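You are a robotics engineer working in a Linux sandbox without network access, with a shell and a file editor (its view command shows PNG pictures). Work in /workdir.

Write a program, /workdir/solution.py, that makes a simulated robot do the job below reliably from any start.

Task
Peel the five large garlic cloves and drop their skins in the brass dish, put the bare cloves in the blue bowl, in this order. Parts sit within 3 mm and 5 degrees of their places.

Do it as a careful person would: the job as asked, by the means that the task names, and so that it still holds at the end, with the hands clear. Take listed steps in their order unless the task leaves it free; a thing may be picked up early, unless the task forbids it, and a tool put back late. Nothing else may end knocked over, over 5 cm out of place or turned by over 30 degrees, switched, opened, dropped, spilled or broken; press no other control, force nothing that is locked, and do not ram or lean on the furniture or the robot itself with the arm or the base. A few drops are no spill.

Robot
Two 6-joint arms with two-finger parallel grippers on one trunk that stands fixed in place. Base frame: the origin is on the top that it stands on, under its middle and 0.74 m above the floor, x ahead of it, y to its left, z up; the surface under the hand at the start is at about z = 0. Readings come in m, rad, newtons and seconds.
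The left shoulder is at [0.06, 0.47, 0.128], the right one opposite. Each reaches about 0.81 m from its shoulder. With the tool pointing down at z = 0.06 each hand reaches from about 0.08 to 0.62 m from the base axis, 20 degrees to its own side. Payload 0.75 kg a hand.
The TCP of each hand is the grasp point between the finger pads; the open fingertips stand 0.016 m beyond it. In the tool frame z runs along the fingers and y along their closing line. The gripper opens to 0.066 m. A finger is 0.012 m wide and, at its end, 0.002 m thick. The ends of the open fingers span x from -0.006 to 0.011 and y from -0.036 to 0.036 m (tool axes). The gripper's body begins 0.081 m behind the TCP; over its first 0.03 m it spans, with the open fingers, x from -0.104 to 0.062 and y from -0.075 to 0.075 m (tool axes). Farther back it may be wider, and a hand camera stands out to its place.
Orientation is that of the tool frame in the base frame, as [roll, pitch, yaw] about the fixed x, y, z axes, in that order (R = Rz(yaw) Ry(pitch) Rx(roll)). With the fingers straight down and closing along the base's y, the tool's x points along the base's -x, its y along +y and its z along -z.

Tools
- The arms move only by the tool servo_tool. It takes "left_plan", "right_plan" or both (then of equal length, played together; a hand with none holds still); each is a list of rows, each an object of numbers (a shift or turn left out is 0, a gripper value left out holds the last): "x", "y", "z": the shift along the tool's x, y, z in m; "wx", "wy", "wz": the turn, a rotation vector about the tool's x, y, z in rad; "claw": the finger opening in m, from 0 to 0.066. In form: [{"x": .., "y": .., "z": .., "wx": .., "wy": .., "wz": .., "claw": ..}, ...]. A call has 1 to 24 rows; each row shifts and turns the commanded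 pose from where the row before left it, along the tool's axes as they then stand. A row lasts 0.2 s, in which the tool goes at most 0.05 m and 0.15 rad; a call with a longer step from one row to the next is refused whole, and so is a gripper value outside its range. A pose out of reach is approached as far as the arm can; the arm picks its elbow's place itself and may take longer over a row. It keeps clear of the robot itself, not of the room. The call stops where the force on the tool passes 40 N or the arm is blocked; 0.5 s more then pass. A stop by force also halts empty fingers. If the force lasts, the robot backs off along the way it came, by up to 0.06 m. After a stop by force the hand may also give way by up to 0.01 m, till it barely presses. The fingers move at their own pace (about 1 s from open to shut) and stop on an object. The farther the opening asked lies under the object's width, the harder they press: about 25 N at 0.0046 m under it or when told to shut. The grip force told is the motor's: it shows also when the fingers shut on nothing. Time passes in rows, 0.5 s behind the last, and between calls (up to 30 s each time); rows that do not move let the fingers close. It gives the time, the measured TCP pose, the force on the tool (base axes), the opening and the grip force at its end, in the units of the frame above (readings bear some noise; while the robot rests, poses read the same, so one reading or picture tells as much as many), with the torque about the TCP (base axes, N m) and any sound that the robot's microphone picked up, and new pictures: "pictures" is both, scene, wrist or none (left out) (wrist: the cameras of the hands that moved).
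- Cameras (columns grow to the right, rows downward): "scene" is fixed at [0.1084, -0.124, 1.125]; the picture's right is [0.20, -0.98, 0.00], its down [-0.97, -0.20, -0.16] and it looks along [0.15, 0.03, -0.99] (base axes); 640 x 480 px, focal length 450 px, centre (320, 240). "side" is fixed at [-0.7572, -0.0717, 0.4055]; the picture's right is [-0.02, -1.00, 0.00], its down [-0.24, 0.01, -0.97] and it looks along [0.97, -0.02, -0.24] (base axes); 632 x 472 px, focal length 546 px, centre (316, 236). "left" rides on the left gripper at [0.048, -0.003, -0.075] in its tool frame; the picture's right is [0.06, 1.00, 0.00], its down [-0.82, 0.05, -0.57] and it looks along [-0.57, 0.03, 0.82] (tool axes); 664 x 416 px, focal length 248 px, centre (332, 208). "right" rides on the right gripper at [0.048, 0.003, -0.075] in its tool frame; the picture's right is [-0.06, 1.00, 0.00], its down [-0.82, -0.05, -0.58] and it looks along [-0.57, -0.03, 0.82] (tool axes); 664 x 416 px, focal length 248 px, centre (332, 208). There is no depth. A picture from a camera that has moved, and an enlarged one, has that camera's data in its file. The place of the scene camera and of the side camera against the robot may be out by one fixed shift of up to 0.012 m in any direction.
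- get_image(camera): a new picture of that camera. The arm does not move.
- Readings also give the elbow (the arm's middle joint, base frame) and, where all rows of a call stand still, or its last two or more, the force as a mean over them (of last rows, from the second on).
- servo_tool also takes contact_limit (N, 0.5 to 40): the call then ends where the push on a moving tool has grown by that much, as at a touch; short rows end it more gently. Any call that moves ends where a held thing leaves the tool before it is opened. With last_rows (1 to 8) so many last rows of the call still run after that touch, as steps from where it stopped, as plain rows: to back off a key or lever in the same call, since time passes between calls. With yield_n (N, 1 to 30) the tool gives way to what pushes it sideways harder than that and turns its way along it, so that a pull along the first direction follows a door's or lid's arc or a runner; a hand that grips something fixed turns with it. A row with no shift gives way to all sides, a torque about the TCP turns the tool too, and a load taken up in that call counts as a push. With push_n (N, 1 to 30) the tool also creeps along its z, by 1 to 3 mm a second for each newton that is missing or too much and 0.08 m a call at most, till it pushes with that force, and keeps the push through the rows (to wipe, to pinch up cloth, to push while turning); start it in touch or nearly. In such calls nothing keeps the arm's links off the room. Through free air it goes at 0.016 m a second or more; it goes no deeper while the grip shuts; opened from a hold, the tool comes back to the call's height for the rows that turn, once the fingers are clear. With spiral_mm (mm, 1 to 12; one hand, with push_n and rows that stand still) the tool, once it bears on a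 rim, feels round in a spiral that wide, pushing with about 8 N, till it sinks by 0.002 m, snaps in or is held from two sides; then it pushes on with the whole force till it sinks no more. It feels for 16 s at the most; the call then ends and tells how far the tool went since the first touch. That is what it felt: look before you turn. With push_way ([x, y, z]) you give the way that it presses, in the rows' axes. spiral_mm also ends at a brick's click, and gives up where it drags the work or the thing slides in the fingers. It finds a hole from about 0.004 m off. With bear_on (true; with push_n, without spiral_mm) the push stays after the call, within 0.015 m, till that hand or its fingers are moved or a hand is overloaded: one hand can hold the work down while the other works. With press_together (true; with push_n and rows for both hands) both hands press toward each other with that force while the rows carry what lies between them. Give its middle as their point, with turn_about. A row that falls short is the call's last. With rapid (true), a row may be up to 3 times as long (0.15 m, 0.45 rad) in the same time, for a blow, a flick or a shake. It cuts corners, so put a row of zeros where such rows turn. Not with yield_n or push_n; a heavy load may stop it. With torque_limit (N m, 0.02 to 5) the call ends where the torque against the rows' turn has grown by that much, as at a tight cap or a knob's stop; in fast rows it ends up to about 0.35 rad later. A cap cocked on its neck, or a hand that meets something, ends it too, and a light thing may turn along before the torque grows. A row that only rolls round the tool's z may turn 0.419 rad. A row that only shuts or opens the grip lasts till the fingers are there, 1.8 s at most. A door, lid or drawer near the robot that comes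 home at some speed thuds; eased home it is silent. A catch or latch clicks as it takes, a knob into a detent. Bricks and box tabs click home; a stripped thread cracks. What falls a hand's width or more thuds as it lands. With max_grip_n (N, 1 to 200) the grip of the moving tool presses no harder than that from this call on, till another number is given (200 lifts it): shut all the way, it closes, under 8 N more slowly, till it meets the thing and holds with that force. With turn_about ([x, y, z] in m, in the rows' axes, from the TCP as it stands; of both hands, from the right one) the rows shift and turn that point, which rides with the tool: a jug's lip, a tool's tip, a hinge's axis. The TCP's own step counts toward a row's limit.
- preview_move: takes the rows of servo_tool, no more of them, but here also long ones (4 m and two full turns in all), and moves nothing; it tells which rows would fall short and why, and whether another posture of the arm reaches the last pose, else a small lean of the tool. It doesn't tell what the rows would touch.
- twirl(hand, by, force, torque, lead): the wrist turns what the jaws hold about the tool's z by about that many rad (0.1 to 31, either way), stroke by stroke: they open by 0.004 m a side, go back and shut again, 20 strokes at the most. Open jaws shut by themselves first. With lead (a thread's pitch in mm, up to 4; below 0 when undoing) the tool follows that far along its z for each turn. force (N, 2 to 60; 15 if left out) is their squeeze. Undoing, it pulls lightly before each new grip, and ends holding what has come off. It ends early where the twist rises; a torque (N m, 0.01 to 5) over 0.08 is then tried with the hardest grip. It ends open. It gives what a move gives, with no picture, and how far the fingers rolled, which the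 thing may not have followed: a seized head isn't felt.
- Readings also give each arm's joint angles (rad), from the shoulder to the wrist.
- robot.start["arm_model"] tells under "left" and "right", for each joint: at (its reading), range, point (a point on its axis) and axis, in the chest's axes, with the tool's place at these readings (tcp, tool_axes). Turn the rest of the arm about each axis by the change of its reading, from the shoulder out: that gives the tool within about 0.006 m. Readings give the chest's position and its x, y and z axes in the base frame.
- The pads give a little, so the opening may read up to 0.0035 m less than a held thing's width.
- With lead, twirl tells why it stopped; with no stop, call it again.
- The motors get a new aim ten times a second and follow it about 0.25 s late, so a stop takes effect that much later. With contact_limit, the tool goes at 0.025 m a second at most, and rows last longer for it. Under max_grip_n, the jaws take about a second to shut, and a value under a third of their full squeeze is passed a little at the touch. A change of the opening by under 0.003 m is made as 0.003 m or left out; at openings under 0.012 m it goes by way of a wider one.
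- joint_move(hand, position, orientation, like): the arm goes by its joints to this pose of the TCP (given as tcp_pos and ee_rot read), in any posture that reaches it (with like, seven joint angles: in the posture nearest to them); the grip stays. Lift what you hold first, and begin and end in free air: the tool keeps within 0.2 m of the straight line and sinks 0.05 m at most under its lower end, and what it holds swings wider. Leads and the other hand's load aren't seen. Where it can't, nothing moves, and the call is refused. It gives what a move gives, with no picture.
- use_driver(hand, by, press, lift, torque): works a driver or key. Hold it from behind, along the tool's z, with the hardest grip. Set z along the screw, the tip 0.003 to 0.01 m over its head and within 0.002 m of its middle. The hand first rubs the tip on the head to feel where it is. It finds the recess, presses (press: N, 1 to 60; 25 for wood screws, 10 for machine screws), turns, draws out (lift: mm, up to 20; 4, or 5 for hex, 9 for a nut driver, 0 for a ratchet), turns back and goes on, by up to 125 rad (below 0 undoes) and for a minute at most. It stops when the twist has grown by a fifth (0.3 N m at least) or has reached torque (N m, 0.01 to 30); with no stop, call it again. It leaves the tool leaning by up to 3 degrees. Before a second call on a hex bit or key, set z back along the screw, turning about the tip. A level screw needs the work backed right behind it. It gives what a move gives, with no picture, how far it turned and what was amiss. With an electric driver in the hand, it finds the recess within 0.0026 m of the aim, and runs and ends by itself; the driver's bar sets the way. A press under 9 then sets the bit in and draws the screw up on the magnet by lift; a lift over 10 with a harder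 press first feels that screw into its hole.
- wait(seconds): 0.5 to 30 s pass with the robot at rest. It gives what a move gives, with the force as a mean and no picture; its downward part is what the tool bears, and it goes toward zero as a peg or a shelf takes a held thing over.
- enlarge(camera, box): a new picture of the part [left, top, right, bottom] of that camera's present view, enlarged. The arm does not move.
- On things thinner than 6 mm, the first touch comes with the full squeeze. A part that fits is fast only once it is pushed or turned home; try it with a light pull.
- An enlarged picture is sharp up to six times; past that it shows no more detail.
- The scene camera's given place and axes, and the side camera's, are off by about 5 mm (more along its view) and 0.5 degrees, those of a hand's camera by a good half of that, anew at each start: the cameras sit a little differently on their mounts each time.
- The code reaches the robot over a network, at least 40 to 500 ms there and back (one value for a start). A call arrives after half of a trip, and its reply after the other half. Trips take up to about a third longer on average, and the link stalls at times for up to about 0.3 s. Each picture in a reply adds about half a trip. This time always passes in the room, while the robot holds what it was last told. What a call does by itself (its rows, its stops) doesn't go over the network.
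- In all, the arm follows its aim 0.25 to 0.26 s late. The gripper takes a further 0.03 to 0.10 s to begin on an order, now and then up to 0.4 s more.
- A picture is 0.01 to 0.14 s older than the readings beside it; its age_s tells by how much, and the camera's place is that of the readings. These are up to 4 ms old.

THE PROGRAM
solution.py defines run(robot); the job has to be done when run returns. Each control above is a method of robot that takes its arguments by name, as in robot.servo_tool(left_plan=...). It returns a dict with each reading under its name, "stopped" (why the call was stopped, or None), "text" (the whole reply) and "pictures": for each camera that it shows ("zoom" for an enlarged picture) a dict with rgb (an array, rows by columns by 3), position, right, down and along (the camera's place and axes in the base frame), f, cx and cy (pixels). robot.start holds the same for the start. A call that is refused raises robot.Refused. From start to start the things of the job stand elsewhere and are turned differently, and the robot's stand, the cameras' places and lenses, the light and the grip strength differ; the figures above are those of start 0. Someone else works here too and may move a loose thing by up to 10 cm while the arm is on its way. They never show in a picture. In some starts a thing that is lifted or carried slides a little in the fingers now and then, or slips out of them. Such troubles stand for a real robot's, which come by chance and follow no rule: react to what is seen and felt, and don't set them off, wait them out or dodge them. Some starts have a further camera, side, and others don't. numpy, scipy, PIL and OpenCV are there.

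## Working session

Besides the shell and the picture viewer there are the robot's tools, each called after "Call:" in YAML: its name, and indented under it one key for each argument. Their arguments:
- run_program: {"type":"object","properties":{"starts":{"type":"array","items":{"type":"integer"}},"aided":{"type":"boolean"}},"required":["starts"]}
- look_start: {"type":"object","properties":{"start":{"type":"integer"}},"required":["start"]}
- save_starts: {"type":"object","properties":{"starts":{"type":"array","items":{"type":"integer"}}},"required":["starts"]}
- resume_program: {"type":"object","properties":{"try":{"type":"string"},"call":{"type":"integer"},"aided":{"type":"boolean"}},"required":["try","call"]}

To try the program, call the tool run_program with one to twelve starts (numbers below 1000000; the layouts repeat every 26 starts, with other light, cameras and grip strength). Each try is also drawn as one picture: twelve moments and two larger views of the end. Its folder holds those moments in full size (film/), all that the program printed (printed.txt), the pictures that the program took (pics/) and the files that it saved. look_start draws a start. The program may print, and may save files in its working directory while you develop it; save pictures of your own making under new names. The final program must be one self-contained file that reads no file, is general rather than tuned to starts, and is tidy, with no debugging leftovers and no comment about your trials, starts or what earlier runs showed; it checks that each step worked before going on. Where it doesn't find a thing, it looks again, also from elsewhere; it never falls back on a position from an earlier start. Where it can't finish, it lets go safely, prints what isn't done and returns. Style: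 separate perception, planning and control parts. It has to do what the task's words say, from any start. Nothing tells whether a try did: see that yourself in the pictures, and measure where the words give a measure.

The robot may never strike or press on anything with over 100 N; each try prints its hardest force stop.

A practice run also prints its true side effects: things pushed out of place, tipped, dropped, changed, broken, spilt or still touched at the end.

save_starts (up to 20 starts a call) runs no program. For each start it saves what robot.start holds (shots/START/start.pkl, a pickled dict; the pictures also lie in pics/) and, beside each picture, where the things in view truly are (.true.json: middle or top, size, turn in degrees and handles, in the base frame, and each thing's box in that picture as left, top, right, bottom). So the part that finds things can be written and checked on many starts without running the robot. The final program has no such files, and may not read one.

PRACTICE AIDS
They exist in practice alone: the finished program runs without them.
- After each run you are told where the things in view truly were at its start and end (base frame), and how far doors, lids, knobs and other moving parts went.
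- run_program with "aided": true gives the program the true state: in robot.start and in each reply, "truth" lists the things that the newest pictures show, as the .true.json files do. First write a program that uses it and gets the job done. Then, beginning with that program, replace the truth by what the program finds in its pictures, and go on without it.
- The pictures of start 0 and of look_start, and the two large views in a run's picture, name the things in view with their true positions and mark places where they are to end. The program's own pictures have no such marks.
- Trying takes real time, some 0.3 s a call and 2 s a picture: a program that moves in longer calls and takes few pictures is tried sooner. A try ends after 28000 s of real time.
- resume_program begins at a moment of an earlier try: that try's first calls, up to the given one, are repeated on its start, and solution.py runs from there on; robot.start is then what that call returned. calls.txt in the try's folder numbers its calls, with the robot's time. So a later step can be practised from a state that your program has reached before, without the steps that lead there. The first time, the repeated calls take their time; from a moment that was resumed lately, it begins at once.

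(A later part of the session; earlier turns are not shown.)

```bash
cd /workdir; cat src/d_plan.py src/e_arm.py
```

```text
# ======================================================================================
# Planning
# ======================================================================================

TRAVEL_Z = 0.12                     # the fingertips and what they hold clear every rim
LEANS = np.radians([0, 12, 24, 36])
PEEL_LEAN = np.radians(35)
PEEL_POSE = Pose(np.array([0.40, 0.03, TRAVEL_Z]), tool_axes(-np.pi / 2, PEEL_LEAN))
PAD = np.array([0.003, 0.0, 0.009])     # where the pads bear, in the tool frame
PAD_EDGE = 0.0102                       # the pads' edge there, along the tool's x
ROOT_GRIP = 0.0115                      # that edge's station on a clove, just short of the skin
TAIL_GRIP = 0.041
HAND_DISCS = np.array([[-0.105, 0.0, -0.11], [-0.06, 0.0, -0.11], [0.0, -0.045, -0.09], [0.0, 0.045, -0.09],
                       [0.035, 0.0, -0.09]])       # with a radius of 0.03 they cover the gripper's body
LOOKOUTS = ((0.42, 0.10, 0.0), (0.52, 0.30, 0.0), (0.22, 0.16, 0.0),       # x, y and twist of the left hand;
            (0.22, 0.30, -2.3), (0.28, 0.45, 0.0))                          # the right one mirrors them


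def rolled(pose, angle):
    return Pose(pose.p, pose.R @ turn([0, 0, angle]))


def path_between(a, b, step, more_roll=0.0):
    """Poses on the straight way from a to b, one for each row, with some more roll about the tool's z."""
    axis = np.cross(a.R[:, 2], b.R[:, 2])
    swing = axis * np.arctan2(np.linalg.norm(axis), a.R[:, 2] @ b.R[:, 2]) / (np.linalg.norm(axis) + 1e-12)
    roll = turn_of((turn(swing) @ a.R).T @ b.R)[2] + more_roll
    count = int(np.ceil(max(np.linalg.norm(b.p - a.p) / step, np.hypot(np.linalg.norm(swing), roll) / 0.14, 1e-3)))
    shares = np.arange(1, count + 1) / count
    return [rolled(Pose(a.p + t * (b.p - a.p), turn(t * swing) @ a.R), t * roll) for t in shares]


class Reach:
    """What one arm can do, from the model that the robot gives."""

    def __init__(self, start, hand):
        model = start["arm_model"][hand]
        self.moving = [k for k, (low, high) in enumerate(model["range"]) if high > low]
        chest = Pose(np.array(start["chest position"]), np.array(start["chest axes"], float).T)
        self.zero = np.array(model["at"])[self.moving]
        self.range = np.array(model["range"])[self.moving]
        self.points = chest.place(model["point"])[self.moving]
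        self.axes = np.array([unit(chest.R @ model["axis"][k]) for k in self.moving])
        self.tool = chest @ Pose(np.array(model["tcp"]), Rotation.from_matrix(np.array(model["tool_axes"]).T).as_matrix())
        self.shoulder = self.points[0]
        self.side = np.sign(self.shoulder[1])
        self.posts = ((self.shoulder, 0.07), (chest.p, 0.03))       # parts of the robot, with their radii
        self.gate = np.array([0.36, 0.28 * self.side, TRAVEL_Z])    # here the hand has room to spin
        self.rest = at_height(self.shoulder + [0.30, 0.0, 0.0], 0.2)

    def forward(self, joints):
        """The tool's pose and its Jacobian."""
        link, points, axes = Pose(np.zeros(3), np.eye(3)), [], []
        for R, point, axis in zip(turn(self.axes * (joints - self.zero)[:, None]), self.points, self.axes):
            points.append(link.place(point))
            axes.append(link.R @ axis)
            link = link @ Pose(point - R @ point, R)
        tool = link @ self.tool
        return tool, np.hstack([np.cross(axes, tool.p - np.array(points)), axes]).T

    def follow(self, joints, poses):
        """For each pose, how far it is rolled beyond the last joint's range; None if one is out of reach."""
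        overrolls = []
        for pose in poses:
            for _ in range(15):
                tool, jacobian = self.forward(joints)
                error = np.r_[pose.p - tool.p, turn_of(pose.R @ tool.R.T)]
                if np.linalg.norm(error) < 1e-3:
                    break
                joints = joints + jacobian.T @ np.linalg.solve(jacobian @ jacobian.T + 1e-5 * np.eye(6), error)
            excess = joints - np.clip(joints, self.range[:, 0] + 0.05, self.range[:, 1] - 0.05)
            if np.linalg.norm(error) > 1e-3 or np.abs(excess[:-1]).max() > 0.03:
                return None
            overrolls.append(np.sign(self.axes[-1] @ self.tool.R[:, 2]) * excess[-1])
        return overrolls

    def route(self, joints, start, target, step, spin):
        """The path to a pose, rolling the way round that the wrist allows, and no farther than it allows."""
        options = []
        for more in (0, 2 * np.pi, -2 * np.pi) if spin else (0,):
            path = path_between(start, target, step, more)
            overrolls = self.follow(joints, path)
            if overrolls is None:
                return None
            options.append((abs(overrolls[-1]), [rolled(pose, -over) for pose, over in zip(path, overrolls)]))
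            if options[-1][0] < 0.06:
                break
        return min(options, key=lambda option: option[0])[1]

    def has_room(self, pose):
        """Whether the gripper stays clear of the robot's posts and of what is behind the counter."""
        discs = pose.place(HAND_DISCS)
        return discs[:, 0].max() + 0.03 < COUNTER[1, 0] and all(
            apart(disc, post) > radius + 0.03 for disc in discs for post, radius in self.posts)

    def can_work_at(self, pose):
        poses = [near.shifted(0.025 * heading(self.outward(pose.p))) for near in (pose.backed_to(TRAVEL_Z), pose)]
        path = path_between(self.tool, poses[0], 0.08) + poses[1:]
        return self.has_room(pose) and self.has_room(poses[0]) and self.follow(self.zero, path) is not None

    def outward(self, point):
        return azimuth_of(point - self.shoulder)

    def twist(self, pose):
        """How far the hand is turned from the middle of its range, where its camera side faces the shoulder."""
        return wrapped(azimuth_of(pose.R[:, 0]) - self.outward(pose.p) - np.pi)

    def twisted(self, point, twist, lean=0.0):
        """A pose with this twist, the fingers down or leaning away from the shoulder to reach farther."""
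        return Pose(point, tool_axes(self.outward(point) + np.pi + twist, lean, self.outward(point)))


def fingertips(pose, gap):
    return pose.place([[x, y, TIP_Z] for x in (TIP_NEAR, TIP_FAR) for y in (-gap / 2, gap / 2)])


def span(piece, R):
    """The middle of what lies between pads with these axes, and its width along their closing line."""
    middle = piece.at(0.018 if piece.kind is SKIN else 0.013)
    x, y, _ = ((piece.points - middle) @ R).T
    between = y[np.abs(x) < 0.012]
    return middle + R[:, 1] * (between.min() + between.max()) / 2, np.ptp(between)


@dataclass(frozen=True)
class Grasp:
    """How a lying piece is taken. The grip by the root end, for peeling, follows the clove's direction."""
    reach: Reach
    R: np.ndarray
    opening: float
    by_root: bool = False

    def ideal(self, piece):
        if not self.by_root:
            return Pose(span(piece, self.R)[0] - self.R @ PAD, self.R)
        R = tool_axes(piece.azimuth)
        return Pose(piece.at(ROOT_GRIP) - R @ [PAD_EDGE, 0.0, PAD[2]], R)

    def lift(self, piece):
        """How far the hand has to stay above its ideal place to keep the fingertips off the floor."""
        floor = piece.belly[2] - BELLY_HEIGHT
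        return max(0.0, floor + 0.001 - fingertips(self.ideal(piece), self.opening)[:, 2].min())

    def pose(self, piece):
        return self.ideal(piece).shifted(self.lift(piece) * UP)


def grasps_for(piece, places, reaches, failed):
    """The ways to take a piece, the best first; `failed` are the tool axes that did not work before."""
    others = {vessel: middle for vessel, middle in places.items() if vessel is not piece.holder}
    nearest = min(others.values(), key=lambda middle: apart(middle, piece.belly), default=np.zeros(3))
    under_rim = [(lean, azimuth_of(nearest - piece.belly) + aside)
                 for lean in np.radians([15, 30, 38, 45]) for aside in (-0.5, 0.0, 0.5)]
    ways = [Grasp(reaches[0], tool_axes(piece.azimuth), 0.034, by_root=True)] if piece.kind is WHOLE else []
    for reach in reaches:
        for lean, way in [(lean, reach.outward(piece.belly)) for lean in LEANS] + under_rim:
            for R in (tool_axes(piece.azimuth + skew, lean, way) for skew in np.radians(np.arange(0, 360, 15))):
                ways.append(Grasp(reach, R, float(np.clip(span(piece, R)[1] + 0.015, 0.034, 0.066))))

    def cost(grasp):
        pose = grasp.pose(piece)
        hand, sight = (pose.place(points) for points in hand_points(grasp.opening))
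        intrusion = max([0.0] + [vessel.intrusion(middle, np.vstack([hand, sight])) for vessel, middle in others.items()])
        body = hand[(hand - pose.p) @ pose.R[:, 2] < -0.08]
        if intrusion > 0.02 or body[:, 2].min() < 0.02:
            return np.inf
        awkward = (np.arccos(-grasp.R[2, 2].clip(-1, 1)) + 0.8 * abs(grasp.R[:, 1] @ piece.axis)
                   + 0.02 * abs(grasp.reach.twist(pose)) + 0.3 * (grasp.reach is not reaches[piece.kind is SKIN]))
        tried = sum(np.linalg.norm(turn_of(R.T @ grasp.R)) < 0.7 for R in failed)
        return awkward + 80 * intrusion + 100 * grasp.lift(piece) + 0.6 * tried - 1.5 * grasp.by_root

    rated = sorted(((cost(grasp), grasp) for grasp in ways), key=lambda pair: pair[0])
    return (grasp for rating, grasp in rated if rating < np.inf and grasp.reach.can_work_at(grasp.pose(piece)))


def lookouts(reach, places):
    """Poses from which a hand's camera sees under the bowl's rim, and then over this arm's half of the counter."""
    for bearing in np.radians([30, 90, 150]) * reach.side if BOWL in places else ():
        point = at_height(places[BOWL] + 0.17 * heading(bearing), 0.14)
        poses = (Pose(point, tool_axes(bearing, lean, reach.outward(point))) for lean in LEANS)
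        yield from islice(filter(reach.can_work_at, poses), 1)
    for x, y, twist in LOOKOUTS:
        yield reach.twisted(np.array([x, y * reach.side, 0.24]), twist * reach.side)


def pinch_pose(clove, back):
    """The right hand's pose with its fingertips at the tail of a held clove, or `back` short of it."""
    R = tool_axes(azimuth_of(-clove.axis), PEEL_LEAN)
    return Pose(clove.at(TAIL_GRIP) - R @ [0.0078 - 0.25 * back, 0.0, PAD[2] + back], R)


def release_poses(reach, twist_now, held, middle, room, obstacles, drop):
    """Poses for letting go of a held piece over the freest parts of a round place, the best first."""
    spots = level_grid(middle[:2] - room, middle[:2] + room, 0.005, middle[2]).reshape(-1, 3)
    near = KDTree(np.vstack([obstacles[:, :2], [[9.0, 9.0]]]))
    options = []
    for lean in LEANS:
        for twist in np.radians(np.arange(-150, 151, 30)):
            R = reach.twisted(middle, twist, lean).R
            hand = Pose(-R @ held.belly, R)
            outline = np.vstack([held.carried(hand).points[::7], fingertips(hand, 0.03)])
            laid = (spots[:, None] + outline)[..., :2]
            space = np.minimum(near.query(laid)[0], room - np.linalg.norm(laid - middle[:2], axis=2)).min(1)
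            pose = hand.shifted(spots[space.argmax()] + UP * (drop - outline[:, 2].min()))
            options.append((0.01 * abs(twist - twist_now) - 10 * min(space.max(), 0.02), pose))
        yield from (pose for _, pose in sorted(options, key=lambda option: option[0]) if reach.can_work_at(pose))
        options.clear()


@dataclass
class Scene:
    """Where the vessels stand, what lies about, and how many pieces of a kind are at their goal."""
    places: dict
    pieces: list
    arrived: dict

    def add_strays(self, pieces, doubt):
        """Notes the pieces that lie on the open counter, unless, within `doubt`, they may be known already."""
        known = [(old.belly, 0.015 + doubt) for old in self.pieces if old.holder in (PLATE, OPEN)]
        known += [(middle, PLATE.radius - 0.004) for vessel, middle in self.places.items() if vessel is PLATE]
        self.pieces += [new for new in pieces if all(apart(new.belly, middle) > radius for middle, radius in known)]

    def to_do(self):
        """The pieces that need work in each of the task's two steps."""
        astray = [piece for piece in self.pieces if piece.holder is not GOALS.get(piece.kind)]
        return [piece for piece in astray if piece.kind.skin], [piece for piece in astray if not piece.kind.skin]

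    @property
    def missing(self):
        """Whether a clove or a skin is not accounted for."""
        kinds = [piece.kind for step in self.to_do() for piece in step]
        return any(self.arrived.get(kind, 0) + kinds.count(kind) + kinds.count(WHOLE) < CLOVES for kind in GOALS)

    def obstacles(self, vessel):
        """Points to keep away from when putting something into this vessel, or onto the counter."""
        rim = np.array([heading(angle) for angle in np.arange(0, 2 * np.pi, 0.1)])
        return np.vstack([piece.points[::3] for piece in self.pieces] + [
            middle + (other.radius + 0.3 * other.rim) * share * rim
            for other, middle in self.places.items() if other is not vessel for share in (1.0, 0.7, 0.4)])


# ======================================================================================
# Control
# ======================================================================================

STIFFNESS = 2700        # N for each m that an arm is sent beyond what it touches


class Overhead:
    """The fixed camera above the counter."""

    def __init__(self, robot):
        self.robot = robot
        self.last = View.of(robot.start["pictures"]["scene"])

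    def look(self):
        self.last = View.of(self.robot.get_image(camera="scene")["pictures"]["scene"], self.last.tint)
        return self.last

    def look_around(self, middle, reach):
        square = middle + reach * np.array([heading(k * np.pi / 4) for k in range(8)])
        reply = self.robot.enlarge(camera="scene", box=self.last.box_around(square, 0))
        return View.of(reply["pictures"]["zoom"], self.last.tint)


class Arm:
    """One arm with its gripper and camera. It keeps track of the pose that it has commanded."""

    def __init__(self, robot, hand):
        self.robot, self.hand = robot, hand
        self.reach = Reach(robot.start, hand)
        self.reading = robot.start
        self.command = self.pose
        first = View.of(robot.start["pictures"][hand])
        self.lens = replace(first, pose=self.pose.inverse() @ first.pose)
        self.held = None            # the piece between the fingers, in the tool frame
        self.grip_gap = 0.0         # the opening at which they shut on it
        self.sag = 0.0              # how much higher than its true height the hand read at the last grip

    @property
    def pose(self):
        return Pose(np.array(self.reading[self.hand + "_tcp_pos"], float),
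                    Rotation.from_euler("xyz", self.reading[self.hand + "_ee_rot"]).as_matrix())

    @property
    def eye(self):
        return self.pose.place(self.lens.pose.p)

    @property
    def gap(self):
        return self.reading[self.hand + "_finger_gap"]

    @property
    def push(self):
        """How hard the hand bears down, give or take the joints' friction."""
        return self.reading[self.hand + "_force"][2]

    @property
    def joints(self):
        return np.array(self.reading[self.hand + "_joint angles"])[self.reach.moving]

    def holds(self):
        """Whether the hand still has a piece, by a fresh reading of the fingers."""
        if self.held is not None:
            self.pause()
            if self.gap < min(self.grip_gap - 0.005, 0.002):
                self.held = None
        return self.held is not None

    def play(self, poses, claw=None, **options):
        """Sends the poses as rows, and checks that the hand came along."""
        rows, last = [], self.command
        for pose in poses:
            for part in path_between(last, pose, 0.045):
                step, last = last.inverse() @ part, part
                rows.append(dict(zip(("x", "y", "z", "wx", "wy", "wz"), map(float, np.r_[step.p, turn_of(step.R)]))))
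        if claw is not None:
            rows[0]["claw"] = float(claw)
        for first in range(0, len(rows), 24):
            try:
                self.reading = self.robot.servo_tool(**{self.hand + "_plan": rows[first:first + 24]}, **options)
            except self.robot.Refused as refusal:
                self.command = self.pose
                raise Trouble(f"a move of the {self.hand} hand was refused: {refusal}")
            if self.reading["stopped"]:
                self.command = self.pose
                if "left the tool" in self.reading["stopped"]:
                    self.held = None
                raise Trouble(f"the {self.hand} hand stopped: {self.reading['stopped']}")
        lag = self.pose.inverse() @ last
        if np.linalg.norm(lag.p) > 0.035 or np.linalg.norm(turn_of(lag.R)) > 0.15:
            self.command = self.pose
            raise Trouble(f"the {self.hand} hand did not get where it was sent")
        self.command = last

    def pause(self):
        self.play([self.command] * 3)

    def move(self, target, step=0.04, spin=False, **options):
        path = self.reach.route(self.joints, self.command, target, step, spin)
        if path is None:
            raise Trouble(f"a pose is out of the {self.hand} arm's reach")
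        self.play(path + path[-1:], **options)

    def rise(self):
        if self.pose.p[2] < TRAVEL_Z - 0.015:
            self.move(self.command.backed_to(TRAVEL_Z + 0.008), step=0.02)

    def travel(self, target, shun=(), **options):
        """Goes high to a pose, through the gate if the straight way is tight or leads over a shunned disc."""
        self.rise()
        path = self.reach.route(self.joints, self.command, target, 0.04, spin=True)
        if path and all(self.reach.has_room(pose) and all(apart(pose.p, middle) > radius for middle, radius in shun)
                        for pose in path[:-1]):
            return self.play(path + path[-1:], **options)
        self.move(self.reach.twisted(self.reach.gate, self.reach.twist(self.command)))
        self.move(self.reach.twisted(self.reach.gate, self.reach.twist(target)), spin=True)
        self.move(target, **options)

    def park(self):
        if np.linalg.norm(self.command.p - self.reach.rest) > 0.03:
            self.travel(self.reach.twisted(self.reach.rest, np.clip(self.reach.twist(self.command), -2.5, 2.5)))

    def allowed(self, target):
        """A near pose with its roll cut to what the wrist can do from here."""
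        path = self.reach.route(self.joints, self.command, target, 0.08, spin=False)
        return path[-1] if path else target

    def is_at(self, target, within):
        return np.all(np.abs((self.pose.inverse() @ target).p) < within)

    def settle(self, target, within):
        """Brings the reading to the target, `within` along each of the tool's axes, against sag and friction."""
        target, unanswered = self.allowed(target), 0.0
        for _ in range(8):
            before = self.pose
            near, lack = self.is_at(target, within), target.p - before.p
            if near and np.linalg.norm(turn_of(target.R @ before.R.T)) < 0.04:
                return
            shift = lack * max(1.0, 0.0015 / np.linalg.norm(lack)) if unanswered and not near else lack
            if unanswered > 0.014 or np.linalg.norm(self.command.p + shift - target.p) > 0.028:
                return
            self.move(Pose(self.command.p + shift, target.R @ before.R.T @ self.command.R), step=0.012)
            if self.push > 12:
                self.move(self.command.shifted((self.push - 3) / STIFFNESS * UP))
                target = Pose(at_height(target.p, max(target.p[2], self.pose.p[2])), target.R)
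            stuck = (self.pose.p - before.p) @ lack < 0.25 * lack @ lack
            unanswered = unanswered + np.linalg.norm(shift) if stuck else 0.0

    def touch_down(self):
        """Feels for what is below with the fingertips, and lifts them just off it. Gives its height."""
        lowest = self.pose.p[2] - 0.02
        for _ in range(22):
            if self.push > 9 or self.pose.p[2] < lowest:
                break
            self.play([self.command.shifted(-0.002 * UP)] * 2)
        touching = self.pose
        self.play([self.command.shifted(max(self.push, 0) / STIFFNESS * UP)] * 2)
        self.settle(touching.shifted(0.0016 * UP), (0.003, 0.003, 0.0008))
        return fingertips(touching, self.gap)[:, 2].min()

    def grip(self, force):
        self.play([self.command] * 3, claw=0.0, max_grip_n=force)
        self.grip_gap = self.gap

    def open(self, gap):
        self.play([self.command] * 3, claw=gap)
        self.held = None

    def look(self, points=None, margin=0):
        """A picture of the hand's camera in the base frame, enlarged around the points if given."""
        whole = replace(self.lens, pose=self.pose @ self.lens.pose)
        if points is None:
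            picture = self.robot.get_image(camera=self.hand)["pictures"][self.hand]
        else:
            picture = self.robot.enlarge(camera=self.hand, box=whole.box_around(points, margin))["pictures"]["zoom"]
        return replace(View.of(picture, whole.tint), pose=whole.pose)

    def see(self, expected, slack, turn_doubt):
        """A close look at a piece; None if it is not about where it is expected."""
        margin = 6 + slack * self.lens.f / np.linalg.norm(expected.belly - self.eye)
        return measure(self.look(expected.points, margin), expected, slack, turn_doubt)

    def calibrate(self):
        """Finds where the camera truly sits on the hand. Tells whether the fingertips were made out."""
        view = self.look(self.pose.place(fingertip_edges(self.gap)[0]), margin=28)
        mount, found = fit_mount(replace(view, pose=self.lens.pose), self.gap)
        if found:
            self.lens = replace(self.lens, pose=mount)
        return found
```

```bash
cd /workdir; cat src/f_job.py
```

```text
# ======================================================================================
# The job
# ======================================================================================

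LYING_DOUBT = (0.8, 0.1, 0.3)       # how far a piece may be turned about its axes from what is expected
TRACKED_DOUBT = (0.5, 0.08, 0.1)
HELD_DOUBT = (0.15, 0.25, 0.15)
GRIP_FORCE = 12
TAIL_GAPS = (0.0023, 0.0045)        # the fingers' opening when they have a tail well between them
MOST_ROUNDS, MOST_TRIES = 45, 6


class Job:
    def __init__(self, robot):
        self.overhead = Overhead(robot)
        self.left, self.right = Arm(robot, "left"), Arm(robot, "right")
        self.scene = Scene({}, [], {})
        self.released = []              # the vessel for each piece that was put down
        self.tries = []                 # place and tool axes of each try at a piece that came to nothing
        self.worth_searching = True
        self.peeling = True             # the task's first step is not done yet

    # ---- looking ----

    def calibrate(self, arm):
        for twist in (0.0, 1.2, -1.2):
            if arm.calibrate():
                return
            arm.travel(arm.reach.twisted(at_height(arm.reach.gate, 0.2), twist))

    def search_views(self, places):
        """Pictures of the whole counter by the hands' cameras."""
        for arm in (self.right, self.left):
            for pose in lookouts(arm.reach, places):
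                with suppress(Trouble):
                    arm.travel(pose, claw=0.066)
                yield arm.look()
            arm.park()

    def find_vessels(self):
        view = self.overhead.look()
        places = {vessel: find_vessel(view, vessel) for vessel in (PLATE, BOWL, DISH)}
        if any(middle is None for middle in places.values()):
            for view in self.search_views({}):
                places = {vessel: find_vessel(view, vessel) if middle is None else middle
                          for vessel, middle in places.items()}
        return {vessel: middle for vessel, middle in places.items() if middle is not None}

    def survey(self):
        """Looks into the vessels, and over the whole counter if that does not account for everything."""
        scene = Scene(self.find_vessels(), [], {})
        for vessel, middle in scene.places.items():
            view = self.overhead.look_around(middle, vessel.radius + 0.035)
            found = [piece for piece in find_pieces(view, vessel) if apart(piece.belly, middle) < vessel.radius - 0.004]
            scene.pieces += found
            for kind in (kind for kind, goal in GOALS.items() if goal is vessel):
                heaped = min(count_heap(view, kind), self.released.count(vessel))
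                scene.arrived[kind] = max(heaped, sum(piece.kind is kind for piece in found))
        for tile in level_grid((0.11, -0.42), (0.6, 0.5), 0.28, 0.0).reshape(-1, 3):
            shown = self.overhead.last.shows(tile + np.outer((-0.1, 0.1), (1, 0, 0))).any()
            if shown and (scene.missing or not any(scene.to_do())):
                scene.add_strays(find_pieces(self.overhead.look_around(tile, 0.23), OPEN), doubt=0.003)
        if scene.missing and self.worth_searching:
            known = len(scene.pieces)
            for view in self.search_views(scene.places):
                found = find_pieces(aligned(view, scene.places[BOWL]) if BOWL in scene.places else view, OPEN)
                scene.add_strays([piece for piece in found if apart(piece.belly, view.pose.p) < 0.3], doubt=0.04)
                if not scene.missing:
                    break
            self.clear_hands()
            self.worth_searching = len(scene.pieces) > known
        self.scene = scene

    def shunned(self, arm):
        """The vessels that the piece in this hand must not fall into, as discs."""
        wrong = {WHOLE: (BOWL, DISH), SKIN: (BOWL,), BARE: (BOWL, DISH) if self.peeling else (DISH,)}[arm.held.kind]
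        return [(middle, vessel.radius + 0.03) for vessel, middle in self.scene.places.items() if vessel in wrong]

    # ---- taking a piece ----

    def tried(self, piece):
        """The tool axes of the earlier tries at a piece that lay here."""
        return [R for place, R in self.tries if apart(piece.belly, place) < 0.012]

    def approach(self, arm, piece, grasp):
        """Hovers over a piece, and follows it if it lies elsewhere. Gives it as the hand's camera sees it."""
        for _ in range(4):
            hover = grasp.pose(piece).backed_to(TRAVEL_Z)
            arm.travel(hover.shifted(at_height(0.025 * hover.R[:, 0], 0.0)), claw=grasp.opening)
            piece = recognise(arm.look(piece.points, 130), piece)
            pose = grasp.pose(piece)
            if abs(turn_of(arm.allowed(pose).R.T @ pose.R)[2]) < 0.16 and (pose.R[:, 0] @ hover.R[:, 0]) > 0.9:
                return piece
            if not arm.reach.can_work_at(pose):
                break
        raise Trouble(f"the hand can't line up with the {piece.kind.name}")

    def straddle(self, arm, piece, grasp):
        """Lowers the open fingers around a piece, by sight and, where that is less sure, by touch."""
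        floor = None

        def see(doubt=TRACKED_DOUBT):
            seen = arm.see(piece, 0.005, doubt)
            if seen is None:
                raise Trouble(f"the {piece.kind.name} was lost from sight")
            if span(seen, grasp.pose(seen).R)[1] > grasp.opening - 0.004:
                raise Trouble(f"the {piece.kind.name} lies too much across the fingers")
            return seen if floor is None else seen.levelled(arm.eye, floor)

        piece = see(LYING_DOUBT)
        tolerance = np.array([0.001, 0.002, 0.0015] if grasp.by_root else [0.003, 0.003, 0.004])
        for height, within in ((0.03, 0.004), (0.005, 0.0025)):
            arm.settle(grasp.pose(piece).backed(height), within)
            piece = see()
        if not grasp.by_root:
            arm.settle(grasp.pose(piece).shifted(0.004 * UP), (0.003, 0.0025, 0.006))
            floor = arm.touch_down()
            piece = see()
        for _ in range(3):
            if not arm.is_at(grasp.pose(piece), tolerance):
                arm.settle(grasp.pose(piece), 0.7 * tolerance)
                piece = see()
        if not arm.is_at(grasp.pose(piece), tolerance + 0.0025):
            raise Trouble(f"the fingers can't get around the {piece.kind.name}")
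        return piece

    def pick(self, piece):
        """Takes a lying piece. Tells whether it is held by its root end, ready for peeling."""
        grasp = next(grasps_for(piece, self.scene.places, (self.left.reach, self.right.reach), self.tried(piece)), None)
        self.tries.append((piece.belly, grasp.R if grasp else np.eye(3)))
        if grasp is None:
            raise Trouble(f"the {piece.kind.name} is out of reach")
        arm = self.left if grasp.reach is self.left.reach else self.right
        seen = self.straddle(arm, self.approach(arm, piece, grasp), grasp)
        arm.grip(GRIP_FORCE)
        if not 0.006 < arm.gap < grasp.opening - 0.008:
            arm.open(grasp.opening)
            raise Trouble(f"the fingers missed the {piece.kind.name}")
        arm.held = seen.carried(arm.pose.inverse())
        arm.sag = seen.belly[2] - BELLY_HEIGHT - piece.holder.floor
        self.scene.pieces = [other for other in self.scene.pieces if other is not piece]
        arm.rise()
        self.tries.pop()
        return grasp.by_root

    # ---- peeling ----

    def pinch_tail(self, clove):
        """Shuts the right hand on the tail of the held clove. Gives the clove as that hand sees it."""
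        right = self.right

        def see(slack):
            seen = right.see(clove, slack, (0.15, 0.1, 0.12))
            if seen is None:
                raise Trouble("the right hand does not see the held clove")
            return seen

        if np.linalg.norm(right.pose.p - PEEL_POSE.p) > 0.15:
            right.travel(pinch_pose(clove, 0.085).shifted([0.0, -0.08, 0.0]), claw=0.025)
        right.move(pinch_pose(clove, 0.085), claw=0.025)
        clove = see(0.045)
        right.settle(pinch_pose(clove, 0.026), 0.005)
        clove = see(0.008)
        back, tolerance = 0.0, np.array([0.002, 0.0015, 0.0025])
        for tries_left in (2, 1, 0):
            for _ in range(3):
                if not right.is_at(pinch_pose(clove, back), tolerance):
                    right.settle(pinch_pose(clove, back), 0.75 * tolerance)
                    clove = see(0.004)
            right.grip(200)
            wrong = np.sign(right.gap - np.clip(right.gap, *TAIL_GAPS))
            if not wrong or not tries_left:
                return clove
            right.open(0.025)
            clove, back = see(0.004), back + 0.0025 * wrong

    def peel(self):
        """Holds the clove up with the left hand and draws its skin off with the right one."""
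        left, right = self.left, self.right
        left.travel(PEEL_POSE, self.shunned(left))
        for _ in range(3):
            clove = left.see(left.held.carried(left.pose), 0.012, HELD_DOUBT)
            if clove is None:
                raise Trouble("the clove is not in the left hand as it should be")
            left.held = clove.carried(left.pose.inverse())
            clove = self.pinch_tail(clove)
            right.held = Piece(SKIN, right.pose.inverse() @ clove.pose)
            with suppress(Trouble):
                right.move(right.command.shifted(0.018 * clove.axis), step=0.002)
                right.move(right.command.shifted(0.032 * clove.axis), step=0.008)
            if not left.holds():
                right.held = right.held and replace(right.held, kind=WHOLE)
                raise Trouble("the clove came out of the left hand")
            bare = replace(left.held, kind=BARE)
            seen = left.see(bare.carried(left.pose), 0.005, HELD_DOUBT)
            drawn_off = right.held and right.gap > 0.001 and apart(right.pose.p, clove.belly) > 0.055
            if seen or drawn_off:
                left.held = seen.carried(left.pose.inverse()) if seen else bare
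                return
            right.open(0.025)
        raise Trouble("the skin did not come off")

    # ---- putting a piece down ----

    def hover_over(self, arm, vessel, release_pose):
        """Carries the held piece over a vessel. Gives the vessel's middle as the hand's camera sees it."""
        middle = self.scene.places.get(vessel)
        for _ in range(4):
            if middle is None:
                arm.park()
                self.scene.places.update(self.find_vessels())
                middle = self.scene.places.get(vessel)
                continue
            pose = release_pose(middle)
            arm.travel(Pose(at_height((pose.p + middle) / 2, 0.13 + 0.75 * vessel.rim), pose.R), self.shunned(arm))
            expected, middle = middle, find_vessel(arm.look(), vessel)
            if middle is not None and apart(middle, expected) < 0.04:
                return middle
        raise Trouble(f"the {vessel.name} was not found")

    def put(self, arm, vessel):
        """Lets go of the held piece low in a vessel, or on the open counter within the other arm's reach."""
        seen = middle = np.array([0.45, -0.09 * arm.reach.side, 0.0]) if vessel is OPEN else self.scene.places.get(vessel)
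        drop = 0.018 if vessel in (BOWL, DISH) else 0.003

        def release_pose(middle):
            obstacles = self.scene.obstacles(vessel) + (0 if seen is None else middle - seen)
            pose = next(release_poses(arm.reach, arm.reach.twist(arm.pose), arm.held, middle + arm.sag * UP,
                                      vessel.room, obstacles, drop), None)
            if pose is None:
                raise Trouble(f"the {arm.hand} hand can't reach the place for the {arm.held.kind.name}")
            return pose

        if vessel is not OPEN:
            middle = self.hover_over(arm, vessel, release_pose)
        pose = release_pose(middle)
        arm.travel(pose.backed_to(TRAVEL_Z), self.shunned(arm))
        arm.settle(pose.backed(0.012), 0.006)
        arm.settle(pose, 0.002)
        arm.open(min(arm.gap + 0.014, 0.066))
        self.released.append(vessel)
        arm.rise()

    def clear_hands(self):
        """Brings what each hand holds to its next place, and parks the hands."""
        places = {self.right: {SKIN: DISH}, self.left: {WHOLE: PLATE, BARE: PLATE if self.peeling else BOWL}}
        for arm in places:
            for tries_left in (2, 1, 0):
                try:
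                    if arm.holds():
                        self.put(arm, places[arm].get(arm.held.kind, OPEN) if tries_left else OPEN)
                except Trouble as trouble:
                    print(f"Could not put a piece down: {trouble}")
                    self.worth_searching = True
            arm.park()

    # ---- the whole job ----

    def next_piece(self):
        """What to work on, in the task's order; None if nothing is left that can be done."""
        first, second = ([piece for piece in step if len(self.tried(piece)) < MOST_TRIES]
                         for step in self.scene.to_do())
        self.peeling = bool(first)
        return min(first or second, key=lambda piece: (len(self.tried(piece)), piece.kind is WHOLE), default=None)

    def work(self):
        for arm in (self.left, self.right):
            self.calibrate(arm)
        for _ in range(MOST_ROUNDS):
            try:
                self.clear_hands()
                self.survey()
                piece = self.next_piece()
                if piece is None:
                    return
                if self.pick(piece):
                    self.peel()
            except Trouble as trouble:
                print(f"Trying again: {trouble}")
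                self.worth_searching = True

    def let_go(self):
        """Leaves the hands empty and clear, whatever has happened."""
        for arm in (self.right, self.left):
            for step in (lambda: arm.holds() and self.put(arm, OPEN), lambda: arm.open(0.066), arm.park):
                with suppress(Trouble):
                    step()

    def report(self):
        for piece in sum(self.scene.to_do(), []):
            print(f"Not done: one {piece.kind.name} is left near {np.round(piece.belly[:2], 2)}.")
        for kind, vessel in GOALS.items():
            count = self.scene.arrived.get(kind, 0)
            print(f"{'Done' if count >= CLOVES else 'Not confirmed'}: {count} of {CLOVES} {kind.name}s "
                  f"are made out in the {vessel.name}.")


def run(robot):
    job = Job(robot)
    try:
        job.work()
    finally:
        job.let_go()
    job.report()
```

```bash
cd /workdir; cat dev.py chaos.py lg.sh lr.sh; grep -E "PRINT|CHAOS|grasp" runs/020_start0/log.txt | cut -c1-220 | head -150
```

```text
# ---- development harness ----
import pickle as _pk, time as _time, sys as _sys
np.set_printoptions(precision=4,suppress=True,linewidth=200)
def mm(v): return np.round(np.asarray(v)*1e3,1).tolist()
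def deg(v): return np.round(np.degrees(v),1).tolist()
_N=[0]; _T=[0.0]; _CALL=[0]; _LOG=open('log.txt','w'); _T0=_time.time()
def log(*a): _LOG.write(f'[{_CALL[0]} {_T[0]:.0f}s] '+' '.join(map(str,a))+'\n'); _LOG.flush()
_print=print
def print(*a): log('PRINT',*a); _print(f'[{_CALL[0]}]',*[str(x)[:170] for x in a])
def snap(view,tag,pieces=(),edge=None,circle=None,keep=None):
    im=np.ascontiguousarray(view.rgb.copy())
    for p in pieces:
        for part in p.kind.parts: cv2.polylines(im,[cv2.convexHull(np.clip((view.project(p.pose.place(part))-.5)*16,-1e5,1e5).astype(np.int32))],True,{WHOLE:(0,255,255),BARE:(0,255,0),SKIN:(255,0,0)}[p.kind],1,cv2.LINE_AA,4)
    if edge is not None:
        for q in edge: cv2.circle(im,(int(q[0]),int(q[1])),1,(255,255,0),-1)
    _N[0]+=1; name=f'd{_CALL[0]:04d}_{tag}'
    cv2.imwrite(name+'.jpg',im[...,::-1],[cv2.IMWRITE_JPEG_QUALITY,80])
    _pk.dump((view.pose.p,view.pose.R,view.f,view.centre,view.tint,keep,cv2.imencode('.png',view.rgb)[1]),open(name+'.pkl','wb'))
_measure=measure
def measure(view,expected,slack,td):
    measure.dbg=None; r=_measure(view,expected,slack,td); d=measure.dbg; k=expected.kind.name[0]
    keep=(k,expected.pose.p,expected.pose.R,slack,td)
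    if d is None: log('measure',k,'NONE'); snap(view,'mNONE',[expected],keep=keep)
    else:
        log('measure',k,'ok' if r else 'REJECT','mis',mm(d[2]),'cov',round(d[3],2),'moved',mm(d[0].place(BELLY)-expected.belly),deg(turn_of(expected.pose.R.T@d[0].R)))
        snap(view,'m' if r else 'mREJ',[Piece(expected.kind,d[0])],d[1],keep=keep)
    return r
_fp=find_pieces
def find_pieces(view,holder):
    find_pieces.dbg=[]; P=_fp(view,holder); log("pieces",holder.name[:5],[(p.kind.name[0],np.round(p.belly[:2]*1e3).astype(int).tolist(),'up' if p.axis[2]>.7 else round(np.degrees(p.azimuth)),float(m)) for p,m in zip(P,find_pieces.dbg)]); snap(view,"p",P,keep=holder.name); return P
_fv=find_vessel
def find_vessel(view,vessel):
    r=_fv(view,vessel); d=find_vessel.dbg; log('vessel',vessel.name,None if r is None else mm(r[:2]),np.round(100*d[0]).astype(int),np.round(100*d[1]).astype(int))
    if view.pose.p[2]<0.7: snap(view,'v',edge=None if r is None else view.project(np.array([at_height(r,vessel.rim)+vessel.radius*heading(a) for a in np.arange(0,6.3,0.05)])),keep=vessel.material)
    return r
def _wrap(cls,name):
    f=getattr(cls,name)
    def g(self,*a,**k):
        log('>>',name,*[getattr(x,'hand',None) or getattr(x,'name',None) or (x.kind.name+str(mm(x.belly)) if isinstance(x,Piece) else '') for x in a]); return f(self,*a,**k)
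    setattr(cls,name,g)
for _n in ('survey','pick','peel','put','search_views','let_go'): _wrap(Job,_n)
_settle=Arm.settle
def _s(self,target,within):
    c=_CALL[0]; _settle(self,target,within); log('  settle',self.hand[0],_CALL[0]-c,'calls, off',mm((self.pose.inverse()@target).p),deg(turn_of(self.pose.R.T@target.R)),'lag',mm(self.pose.p-self.command.p),'F',self.reading[self.hand+'_force'])
Arm.settle=_s
_grip=Arm.grip
def _g(self,force): _grip(self,force); log('  grip',self.hand[0],self.gap,self.reading[self.hand+'_grip_force'],'at',mm(self.pose.p),'q',np.round(self.joints,2).tolist())
Arm.grip=_g
class _Robot:
    def __init__(s,r): s.r=r; s.start=r.start; s.Refused=r.Refused; s.tr=open('trace.txt','w')
    def __getattr__(s,n):
        def f(**k):
            _CALL[0]+=1; r=getattr(s.r,n)(**k); _T[0]=r.get('time',_T[0])
            if n=='servo_tool':
                h='left' if 'left_plan' in k else 'right'
                s.tr.write(f"{_CALL[0]} {_T[0]} {h} rows {len(k[h+'_plan'])} {mm(r[h+'_tcp_pos'])} F {r[h+'_force']} gap {r[h+'_finger_gap']} {r[h+'_grip_force']} q {np.round(r[h+'_joint angles'],2).tolist()}\n"); s.tr.flush()
                extra=[l for l in r['text'].split('\n') if l and not l.startswith(('time','left_','right_','chest','truth'))]
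                if extra or r['stopped']: log('TEXT',r['stopped'],str(extra)[:400])
            if r.get('truth') and n in('enlarge','get_image'):
                s.tr.write(f"{_CALL[0]} truth "+str([(t['name'][6:11],np.round(np.array(t['centre'])*1e3).astype(int).tolist(),t['yaw'],t['tilt']) for t in r['truth']])+'\n')
            return r
        return f
_run=run
def run(robot):
    _run(_Robot(robot)); _print('calls',_CALL[0],'real',round(_time.time()-_T0))
_td=Arm.touch_down
def _t(self):
    c=_CALL[0]; p=self.pose.p; f=_td(self); log('  touch',self.hand[0],_CALL[0]-c,'calls, moved',mm(self.pose.p-p),'floor',mm(f),'F',self.reading[self.hand+'_force']); return f
Arm.touch_down=_t
_ap=Job.approach
def _a(self,arm,piece,g):
    pose=g.pose(piece); h,si=(pose.place(x) for x in hand_points(g.opening))
    log('grasp',arm.hand,'root' if g.by_root else '','lean',round(np.degrees(np.arccos(-g.R[2,2].clip(-1,1)))),'az',round(np.degrees(azimuth_of(g.R[:,0]))),'open',mm(g.opening),'intr',[mm(v.intrusion(m,np.vstack([h,si]))) for v,m in self.scene.places.items()]); return _ap(self,arm,piece,g)
Job.approach=_a

# ---- practice-only stress test ----
_rng=[None]; _budget=[4]; _stale=[2]
_play=Arm.play
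def _p(self,poses,claw=None,**o):
    if _rng[0] is None: _rng[0]=np.random.default_rng(int(abs(self.robot.start['left_tcp_pos'][0]*1e6+self.robot.start['right_force'][2]*1e3)))
    r=_rng[0]
    if self.held is not None and _budget[0] and len(poses)>4 and self.pose.p[2]>0.1 and apart(poses[-1].p,self.pose.p)>0.1 and r.random()<0.17:
        _budget[0]-=1; k=int(r.integers(1,len(poses)-2)); name=self.held.kind.name
        _play(self,poses[:k]); log('CHAOS drop',name,mm(self.pose.p)); _play(self,poses[k:k+3],claw=0.04); self.held=None
        raise Trouble('TEST drop '+name)
    _play(self,poses,claw,**o)
Arm.play=_p
_ho=Job.hover_over
def _h(self,arm,vessel,rp):
    if _stale[0] and vessel in self.scene.places and _rng[0].random()<0.1:
        _stale[0]-=1; d=_rng[0].uniform(.04,.1)*heading(_rng[0].uniform(0,6.3)); log('CHAOS stale',vessel.name,mm(d)); self.scene.places[vessel]=self.scene.places[vessel]+d
    return _ho(self,arm,vessel,rp)
Job.hover_over=_h
def print(*a):
    log('PRINT',*a)
    if 'one' in a[0] or 'confirmed' in a[0]: _print(a[0][:100]) if a[0].startswith(('Not','Done')) else None
#!/bin/sh
grep -v "TEXT None \[\"[a-z]* joints allow a turn about the tool's z of: [^\"]*\"\]$" /workdir/runs/$1/log.txt | sed "s/\"[a-z]* joints allow a turn about the tool's z of: [^\"]*\",\? \?//; s/; the commanded pose is now the measured one//g" | cut -c1-${2:-200}
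#!/bin/sh
# lr.sh RUN FROM TO [width]
./lg.sh $1 ${4:-170} | awk -v a=$2 -v b=$3 '{c=substr($1,2)+0} c>=a&&c<=b' | grep -v "vessel .*\[0\.\|vessel .*\[1\." 
[8 4s] grasp left root lean 0 az -68 open 34.0 intr [24.5, -83.4, -261.3]
[60 82s] grasp left root lean 0 az -120 open 34.0 intr [24.5, -43.7, -234.0]
[74 100s] CHAOS drop unpeeled clove [294.3, 78.8, 122.4]
[75 102s] PRINT Trying again: TEST drop unpeeled clove
[112 158s] grasp left root lean 0 az 23 open 34.0 intr [24.5, -108.7, -275.9]
[151 210s] CHAOS drop skin [388.5, -133.4, 143.7]
[152 211s] PRINT Could not put a piece down: TEST drop skin
[198 281s] grasp right  lean 0 az -98 open 35.6 intr [-174.0, -10.2, -131.8]
[274 375s] grasp left root lean 0 az 90 open 34.0 intr [24.5, -79.5, -283.5]
[302 413s] CHAOS stale brass dish [49.6, 45.9, 0.0]
[315 431s] CHAOS stale plate [-20.8, -74.5, 0.0]
[363 503s] grasp left root lean 0 az 158 open 34.0 intr [24.5, -48.1, -241.8]
[396 546s] CHAOS drop skin [327.3, -274.5, 126.8]
[397 547s] PRINT Could not put a piece down: TEST drop skin
[443 618s] grasp right  lean 0 az -90 open 35.6 intr [-268.6, -28.0, -85.6]
[509 702s] grasp left  lean 30 az -120 open 36.0 intr [-27.3, 0.5, -230.2]
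[512 705s] PRINT Trying again: the unpeeled clove was lost from sight
[548 758s] grasp left  lean 30 az 69 open 38.4 intr [-33.7, -2.8, -191.7]
[551 761s] PRINT Trying again: the unpeeled clove was lost from sight
[586 809s] grasp left  lean 36 az 112 open 66.0 intr [-26.2, -5.4, -172.7]
[609 839s] CHAOS drop unpeeled clove [189.9, 123.4, 121.6]
[610 840s] PRINT Could not put a piece down: TEST drop unpeeled clove
[657 909s] grasp left root lean 0 az -68 open 34.0 intr [24.5, -92.9, -260.3]
[664 928s] PRINT Trying again: the unpeeled clove was lost from sight
[712 1001s] grasp left root lean 0 az 120 open 34.0 intr [24.5, -36.5, -182.8]
[717 1009s] PRINT Trying again: the unpeeled clove was lost from sight
[765 1082s] grasp left root lean 0 az 120 open 34.0 intr [24.5, -36.5, -182.8]
[770 1091s] PRINT Trying again: the unpeeled clove was lost from sight
[818 1163s] grasp left root lean 0 az -68 open 34.0 intr [24.5, -92.9, -260.3]
[825 1181s] PRINT Trying again: the unpeeled clove was lost from sight
[873 1255s] PRINT Trying again: the skin is out of reach
[919 1321s] grasp left root lean 0 az 120 open 34.0 intr [24.5, -36.5, -182.8]
[924 1330s] PRINT Trying again: the unpeeled clove was lost from sight
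[972 1403s] grasp left root lean 0 az -68 open 34.0 intr [24.5, -92.9, -260.3]
[979 1422s] PRINT Trying again: the unpeeled clove was lost from sight
[1027 1494s] PRINT Trying again: the skin is out of reach
[1073 1560s] grasp left  lean 0 az 112 open 35.1 intr [25.0, -36.2, -208.8]
[1076 1563s] PRINT Trying again: the unpeeled clove was lost from sight
[1123 1632s] grasp left root lean 0 az -68 open 34.0 intr [24.5, -92.9, -260.3]
[1130 1651s] PRINT Trying again: the unpeeled clove was lost from sight
[1178 1724s] grasp left  lean 0 az 68 open 43.8 intr [25.0, -36.0, -218.7]
[1181 1728s] PRINT Trying again: the unpeeled clove was lost from sight
[1228 1796s] grasp left  lean 0 az 75 open 35.0 intr [25.0, -66.5, -274.7]
[1272 1836s] grasp left  lean 0 az 75 open 35.0 intr [25.0, -66.2, -241.4]
[1296 1868s] PRINT Could not put a piece down: a pose is out of the left arm's reach
[1299 1871s] PRINT Could not put a piece down: a pose is out of the left arm's reach
[1352 1951s] grasp left  lean 0 az -60 open 35.1 intr [25.0, -55.0, -226.3]
[1356 1958s] PRINT Trying again: the unpeeled clove was lost from sight
[1403 2025s] grasp left root lean 0 az 120 open 34.0 intr [24.5, -36.5, -181.8]
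[1412 2044s] PRINT Trying again: the unpeeled clove was lost from sight
[1460 2116s] grasp left  lean 0 az 75 open 43.8 intr [25.0, -36.0, -209.5]
[1463 2120s] PRINT Trying again: the unpeeled clove was lost from sight
[1510 2187s] grasp left  lean 0 az 68 open 35.0 intr [25.0, -36.0, -185.3]
[1534 2216s] PRINT Could not put a piece down: a pose is out of the left arm's reach
[1537 2219s] PRINT Could not put a piece down: a pose is out of the left arm's reach
[1590 2297s] grasp right  lean 0 az -90 open 35.0 intr [-162.0, -30.0, -185.9]
[1643 2349s] grasp right  lean 0 az -60 open 35.0 intr [-194.9, -30.0, -217.5]
[1692 2399s] grasp left  lean 0 az 82 open 35.0 intr [-162.0, -48.4, -271.3]
[1717 2431s] PRINT Could not put a piece down: a pose is out of the left arm's reach
[1720 2434s] PRINT Could not put a piece down: a pose is out of the left arm's reach
[1773 2509s] grasp left  lean 0 az 142 open 35.0 intr [-150.0, -42.1, -277.5]
[1797 2539s] PRINT Could not put a piece down: a pose is out of the left arm's reach
[1800 2542s] PRINT Could not put a piece down: a pose is out of the left arm's reach
[1855 2625s] grasp right  lean 0 az -112 open 35.0 intr [-216.9, -37.9, -200.2]
[1911 2679s] grasp right  lean 0 az -142 open 35.0 intr [-190.4, -29.0, -204.7]
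[1971 2740s] grasp left  lean 0 az 90 open 35.0 intr [-159.4, -54.0, -272.5]
[2001 2777s] PRINT Could not put a piece down: a pose is out of the left arm's reach
[2004 2781s] PRINT Could not put a piece down: a pose is out of the left arm's reach
[2058 2861s] grasp left  lean 0 az 53 open 35.0 intr [-126.0, -30.0, -247.7]
[2083 2890s] PRINT Could not put a piece down: a pose is out of the left arm's reach
[2086 2894s] PRINT Could not put a piece down: a pose is out of the left arm's reach
[2140 2972s] grasp right  lean 0 az -68 open 35.0 intr [-188.6, -30.0, -219.8]
[2189 3020s] grasp right  lean 0 az -142 open 35.0 intr [-202.4, -25.5, -194.2]
[2235 3067s] grasp left  lean 0 az 112 open 35.0 intr [-162.0, -87.5, -294.2]
[2260 3099s] PRINT Could not put a piece down: a pose is out of the left arm's reach
[2263 3102s] PRINT Could not put a piece down: a pose is out of the left arm's reach
[2317 3181s] grasp left  lean 0 az 53 open 35.0 intr [-131.9, -30.0, -248.3]
[2346 3215s] PRINT Could not put a piece down: a pose is out of the left arm's reach
[2349 3218s] PRINT Could not put a piece down: a pose is out of the left arm's reach
[2402 3296s] grasp right  lean 0 az -83 open 35.0 intr [-184.5, -41.1, -207.9]
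[2445 3334s] grasp right  lean 0 az -150 open 35.0 intr [-185.6, -30.0, -203.1]
[2499 3387s] grasp left  lean 0 az 83 open 35.0 intr [-153.3, -60.4, -291.1]
[2542 3436s] PRINT Could not put a piece down: a pose is out of the left arm's reach
[2545 3440s] PRINT Could not put a piece down: a pose is out of the left arm's reach
[2600 3520s] grasp right  lean 0 az -150 open 35.0 intr [-240.0, -30.0, -215.2]
[2661 3576s] grasp left  lean 12 az -172 open 35.2 intr [-137.9, -79.9, -302.1]
[2702 3625s] PRINT Could not put a piece down: a pose is out of the left arm's reach
[2705 3628s] PRINT Could not put a piece down: a pose is out of the left arm's reach
[2760 3713s] grasp right  lean 0 az -120 open 35.0 intr [-235.8, -35.6, -197.1]
[2790 3751s] PRINT Not done: one unpeeled clove is left near [0.18 0.15].
[2790 3751s] PRINT Not done: one bare clove is left near [ 0.48 -0.02].
[2790 3751s] PRINT Not confirmed: 4 of 5 skins are made out in the brass dish.
[2790 3751s] PRINT Not confirmed: 1 of 5 bare cloves are made out in the blue bowl.
```

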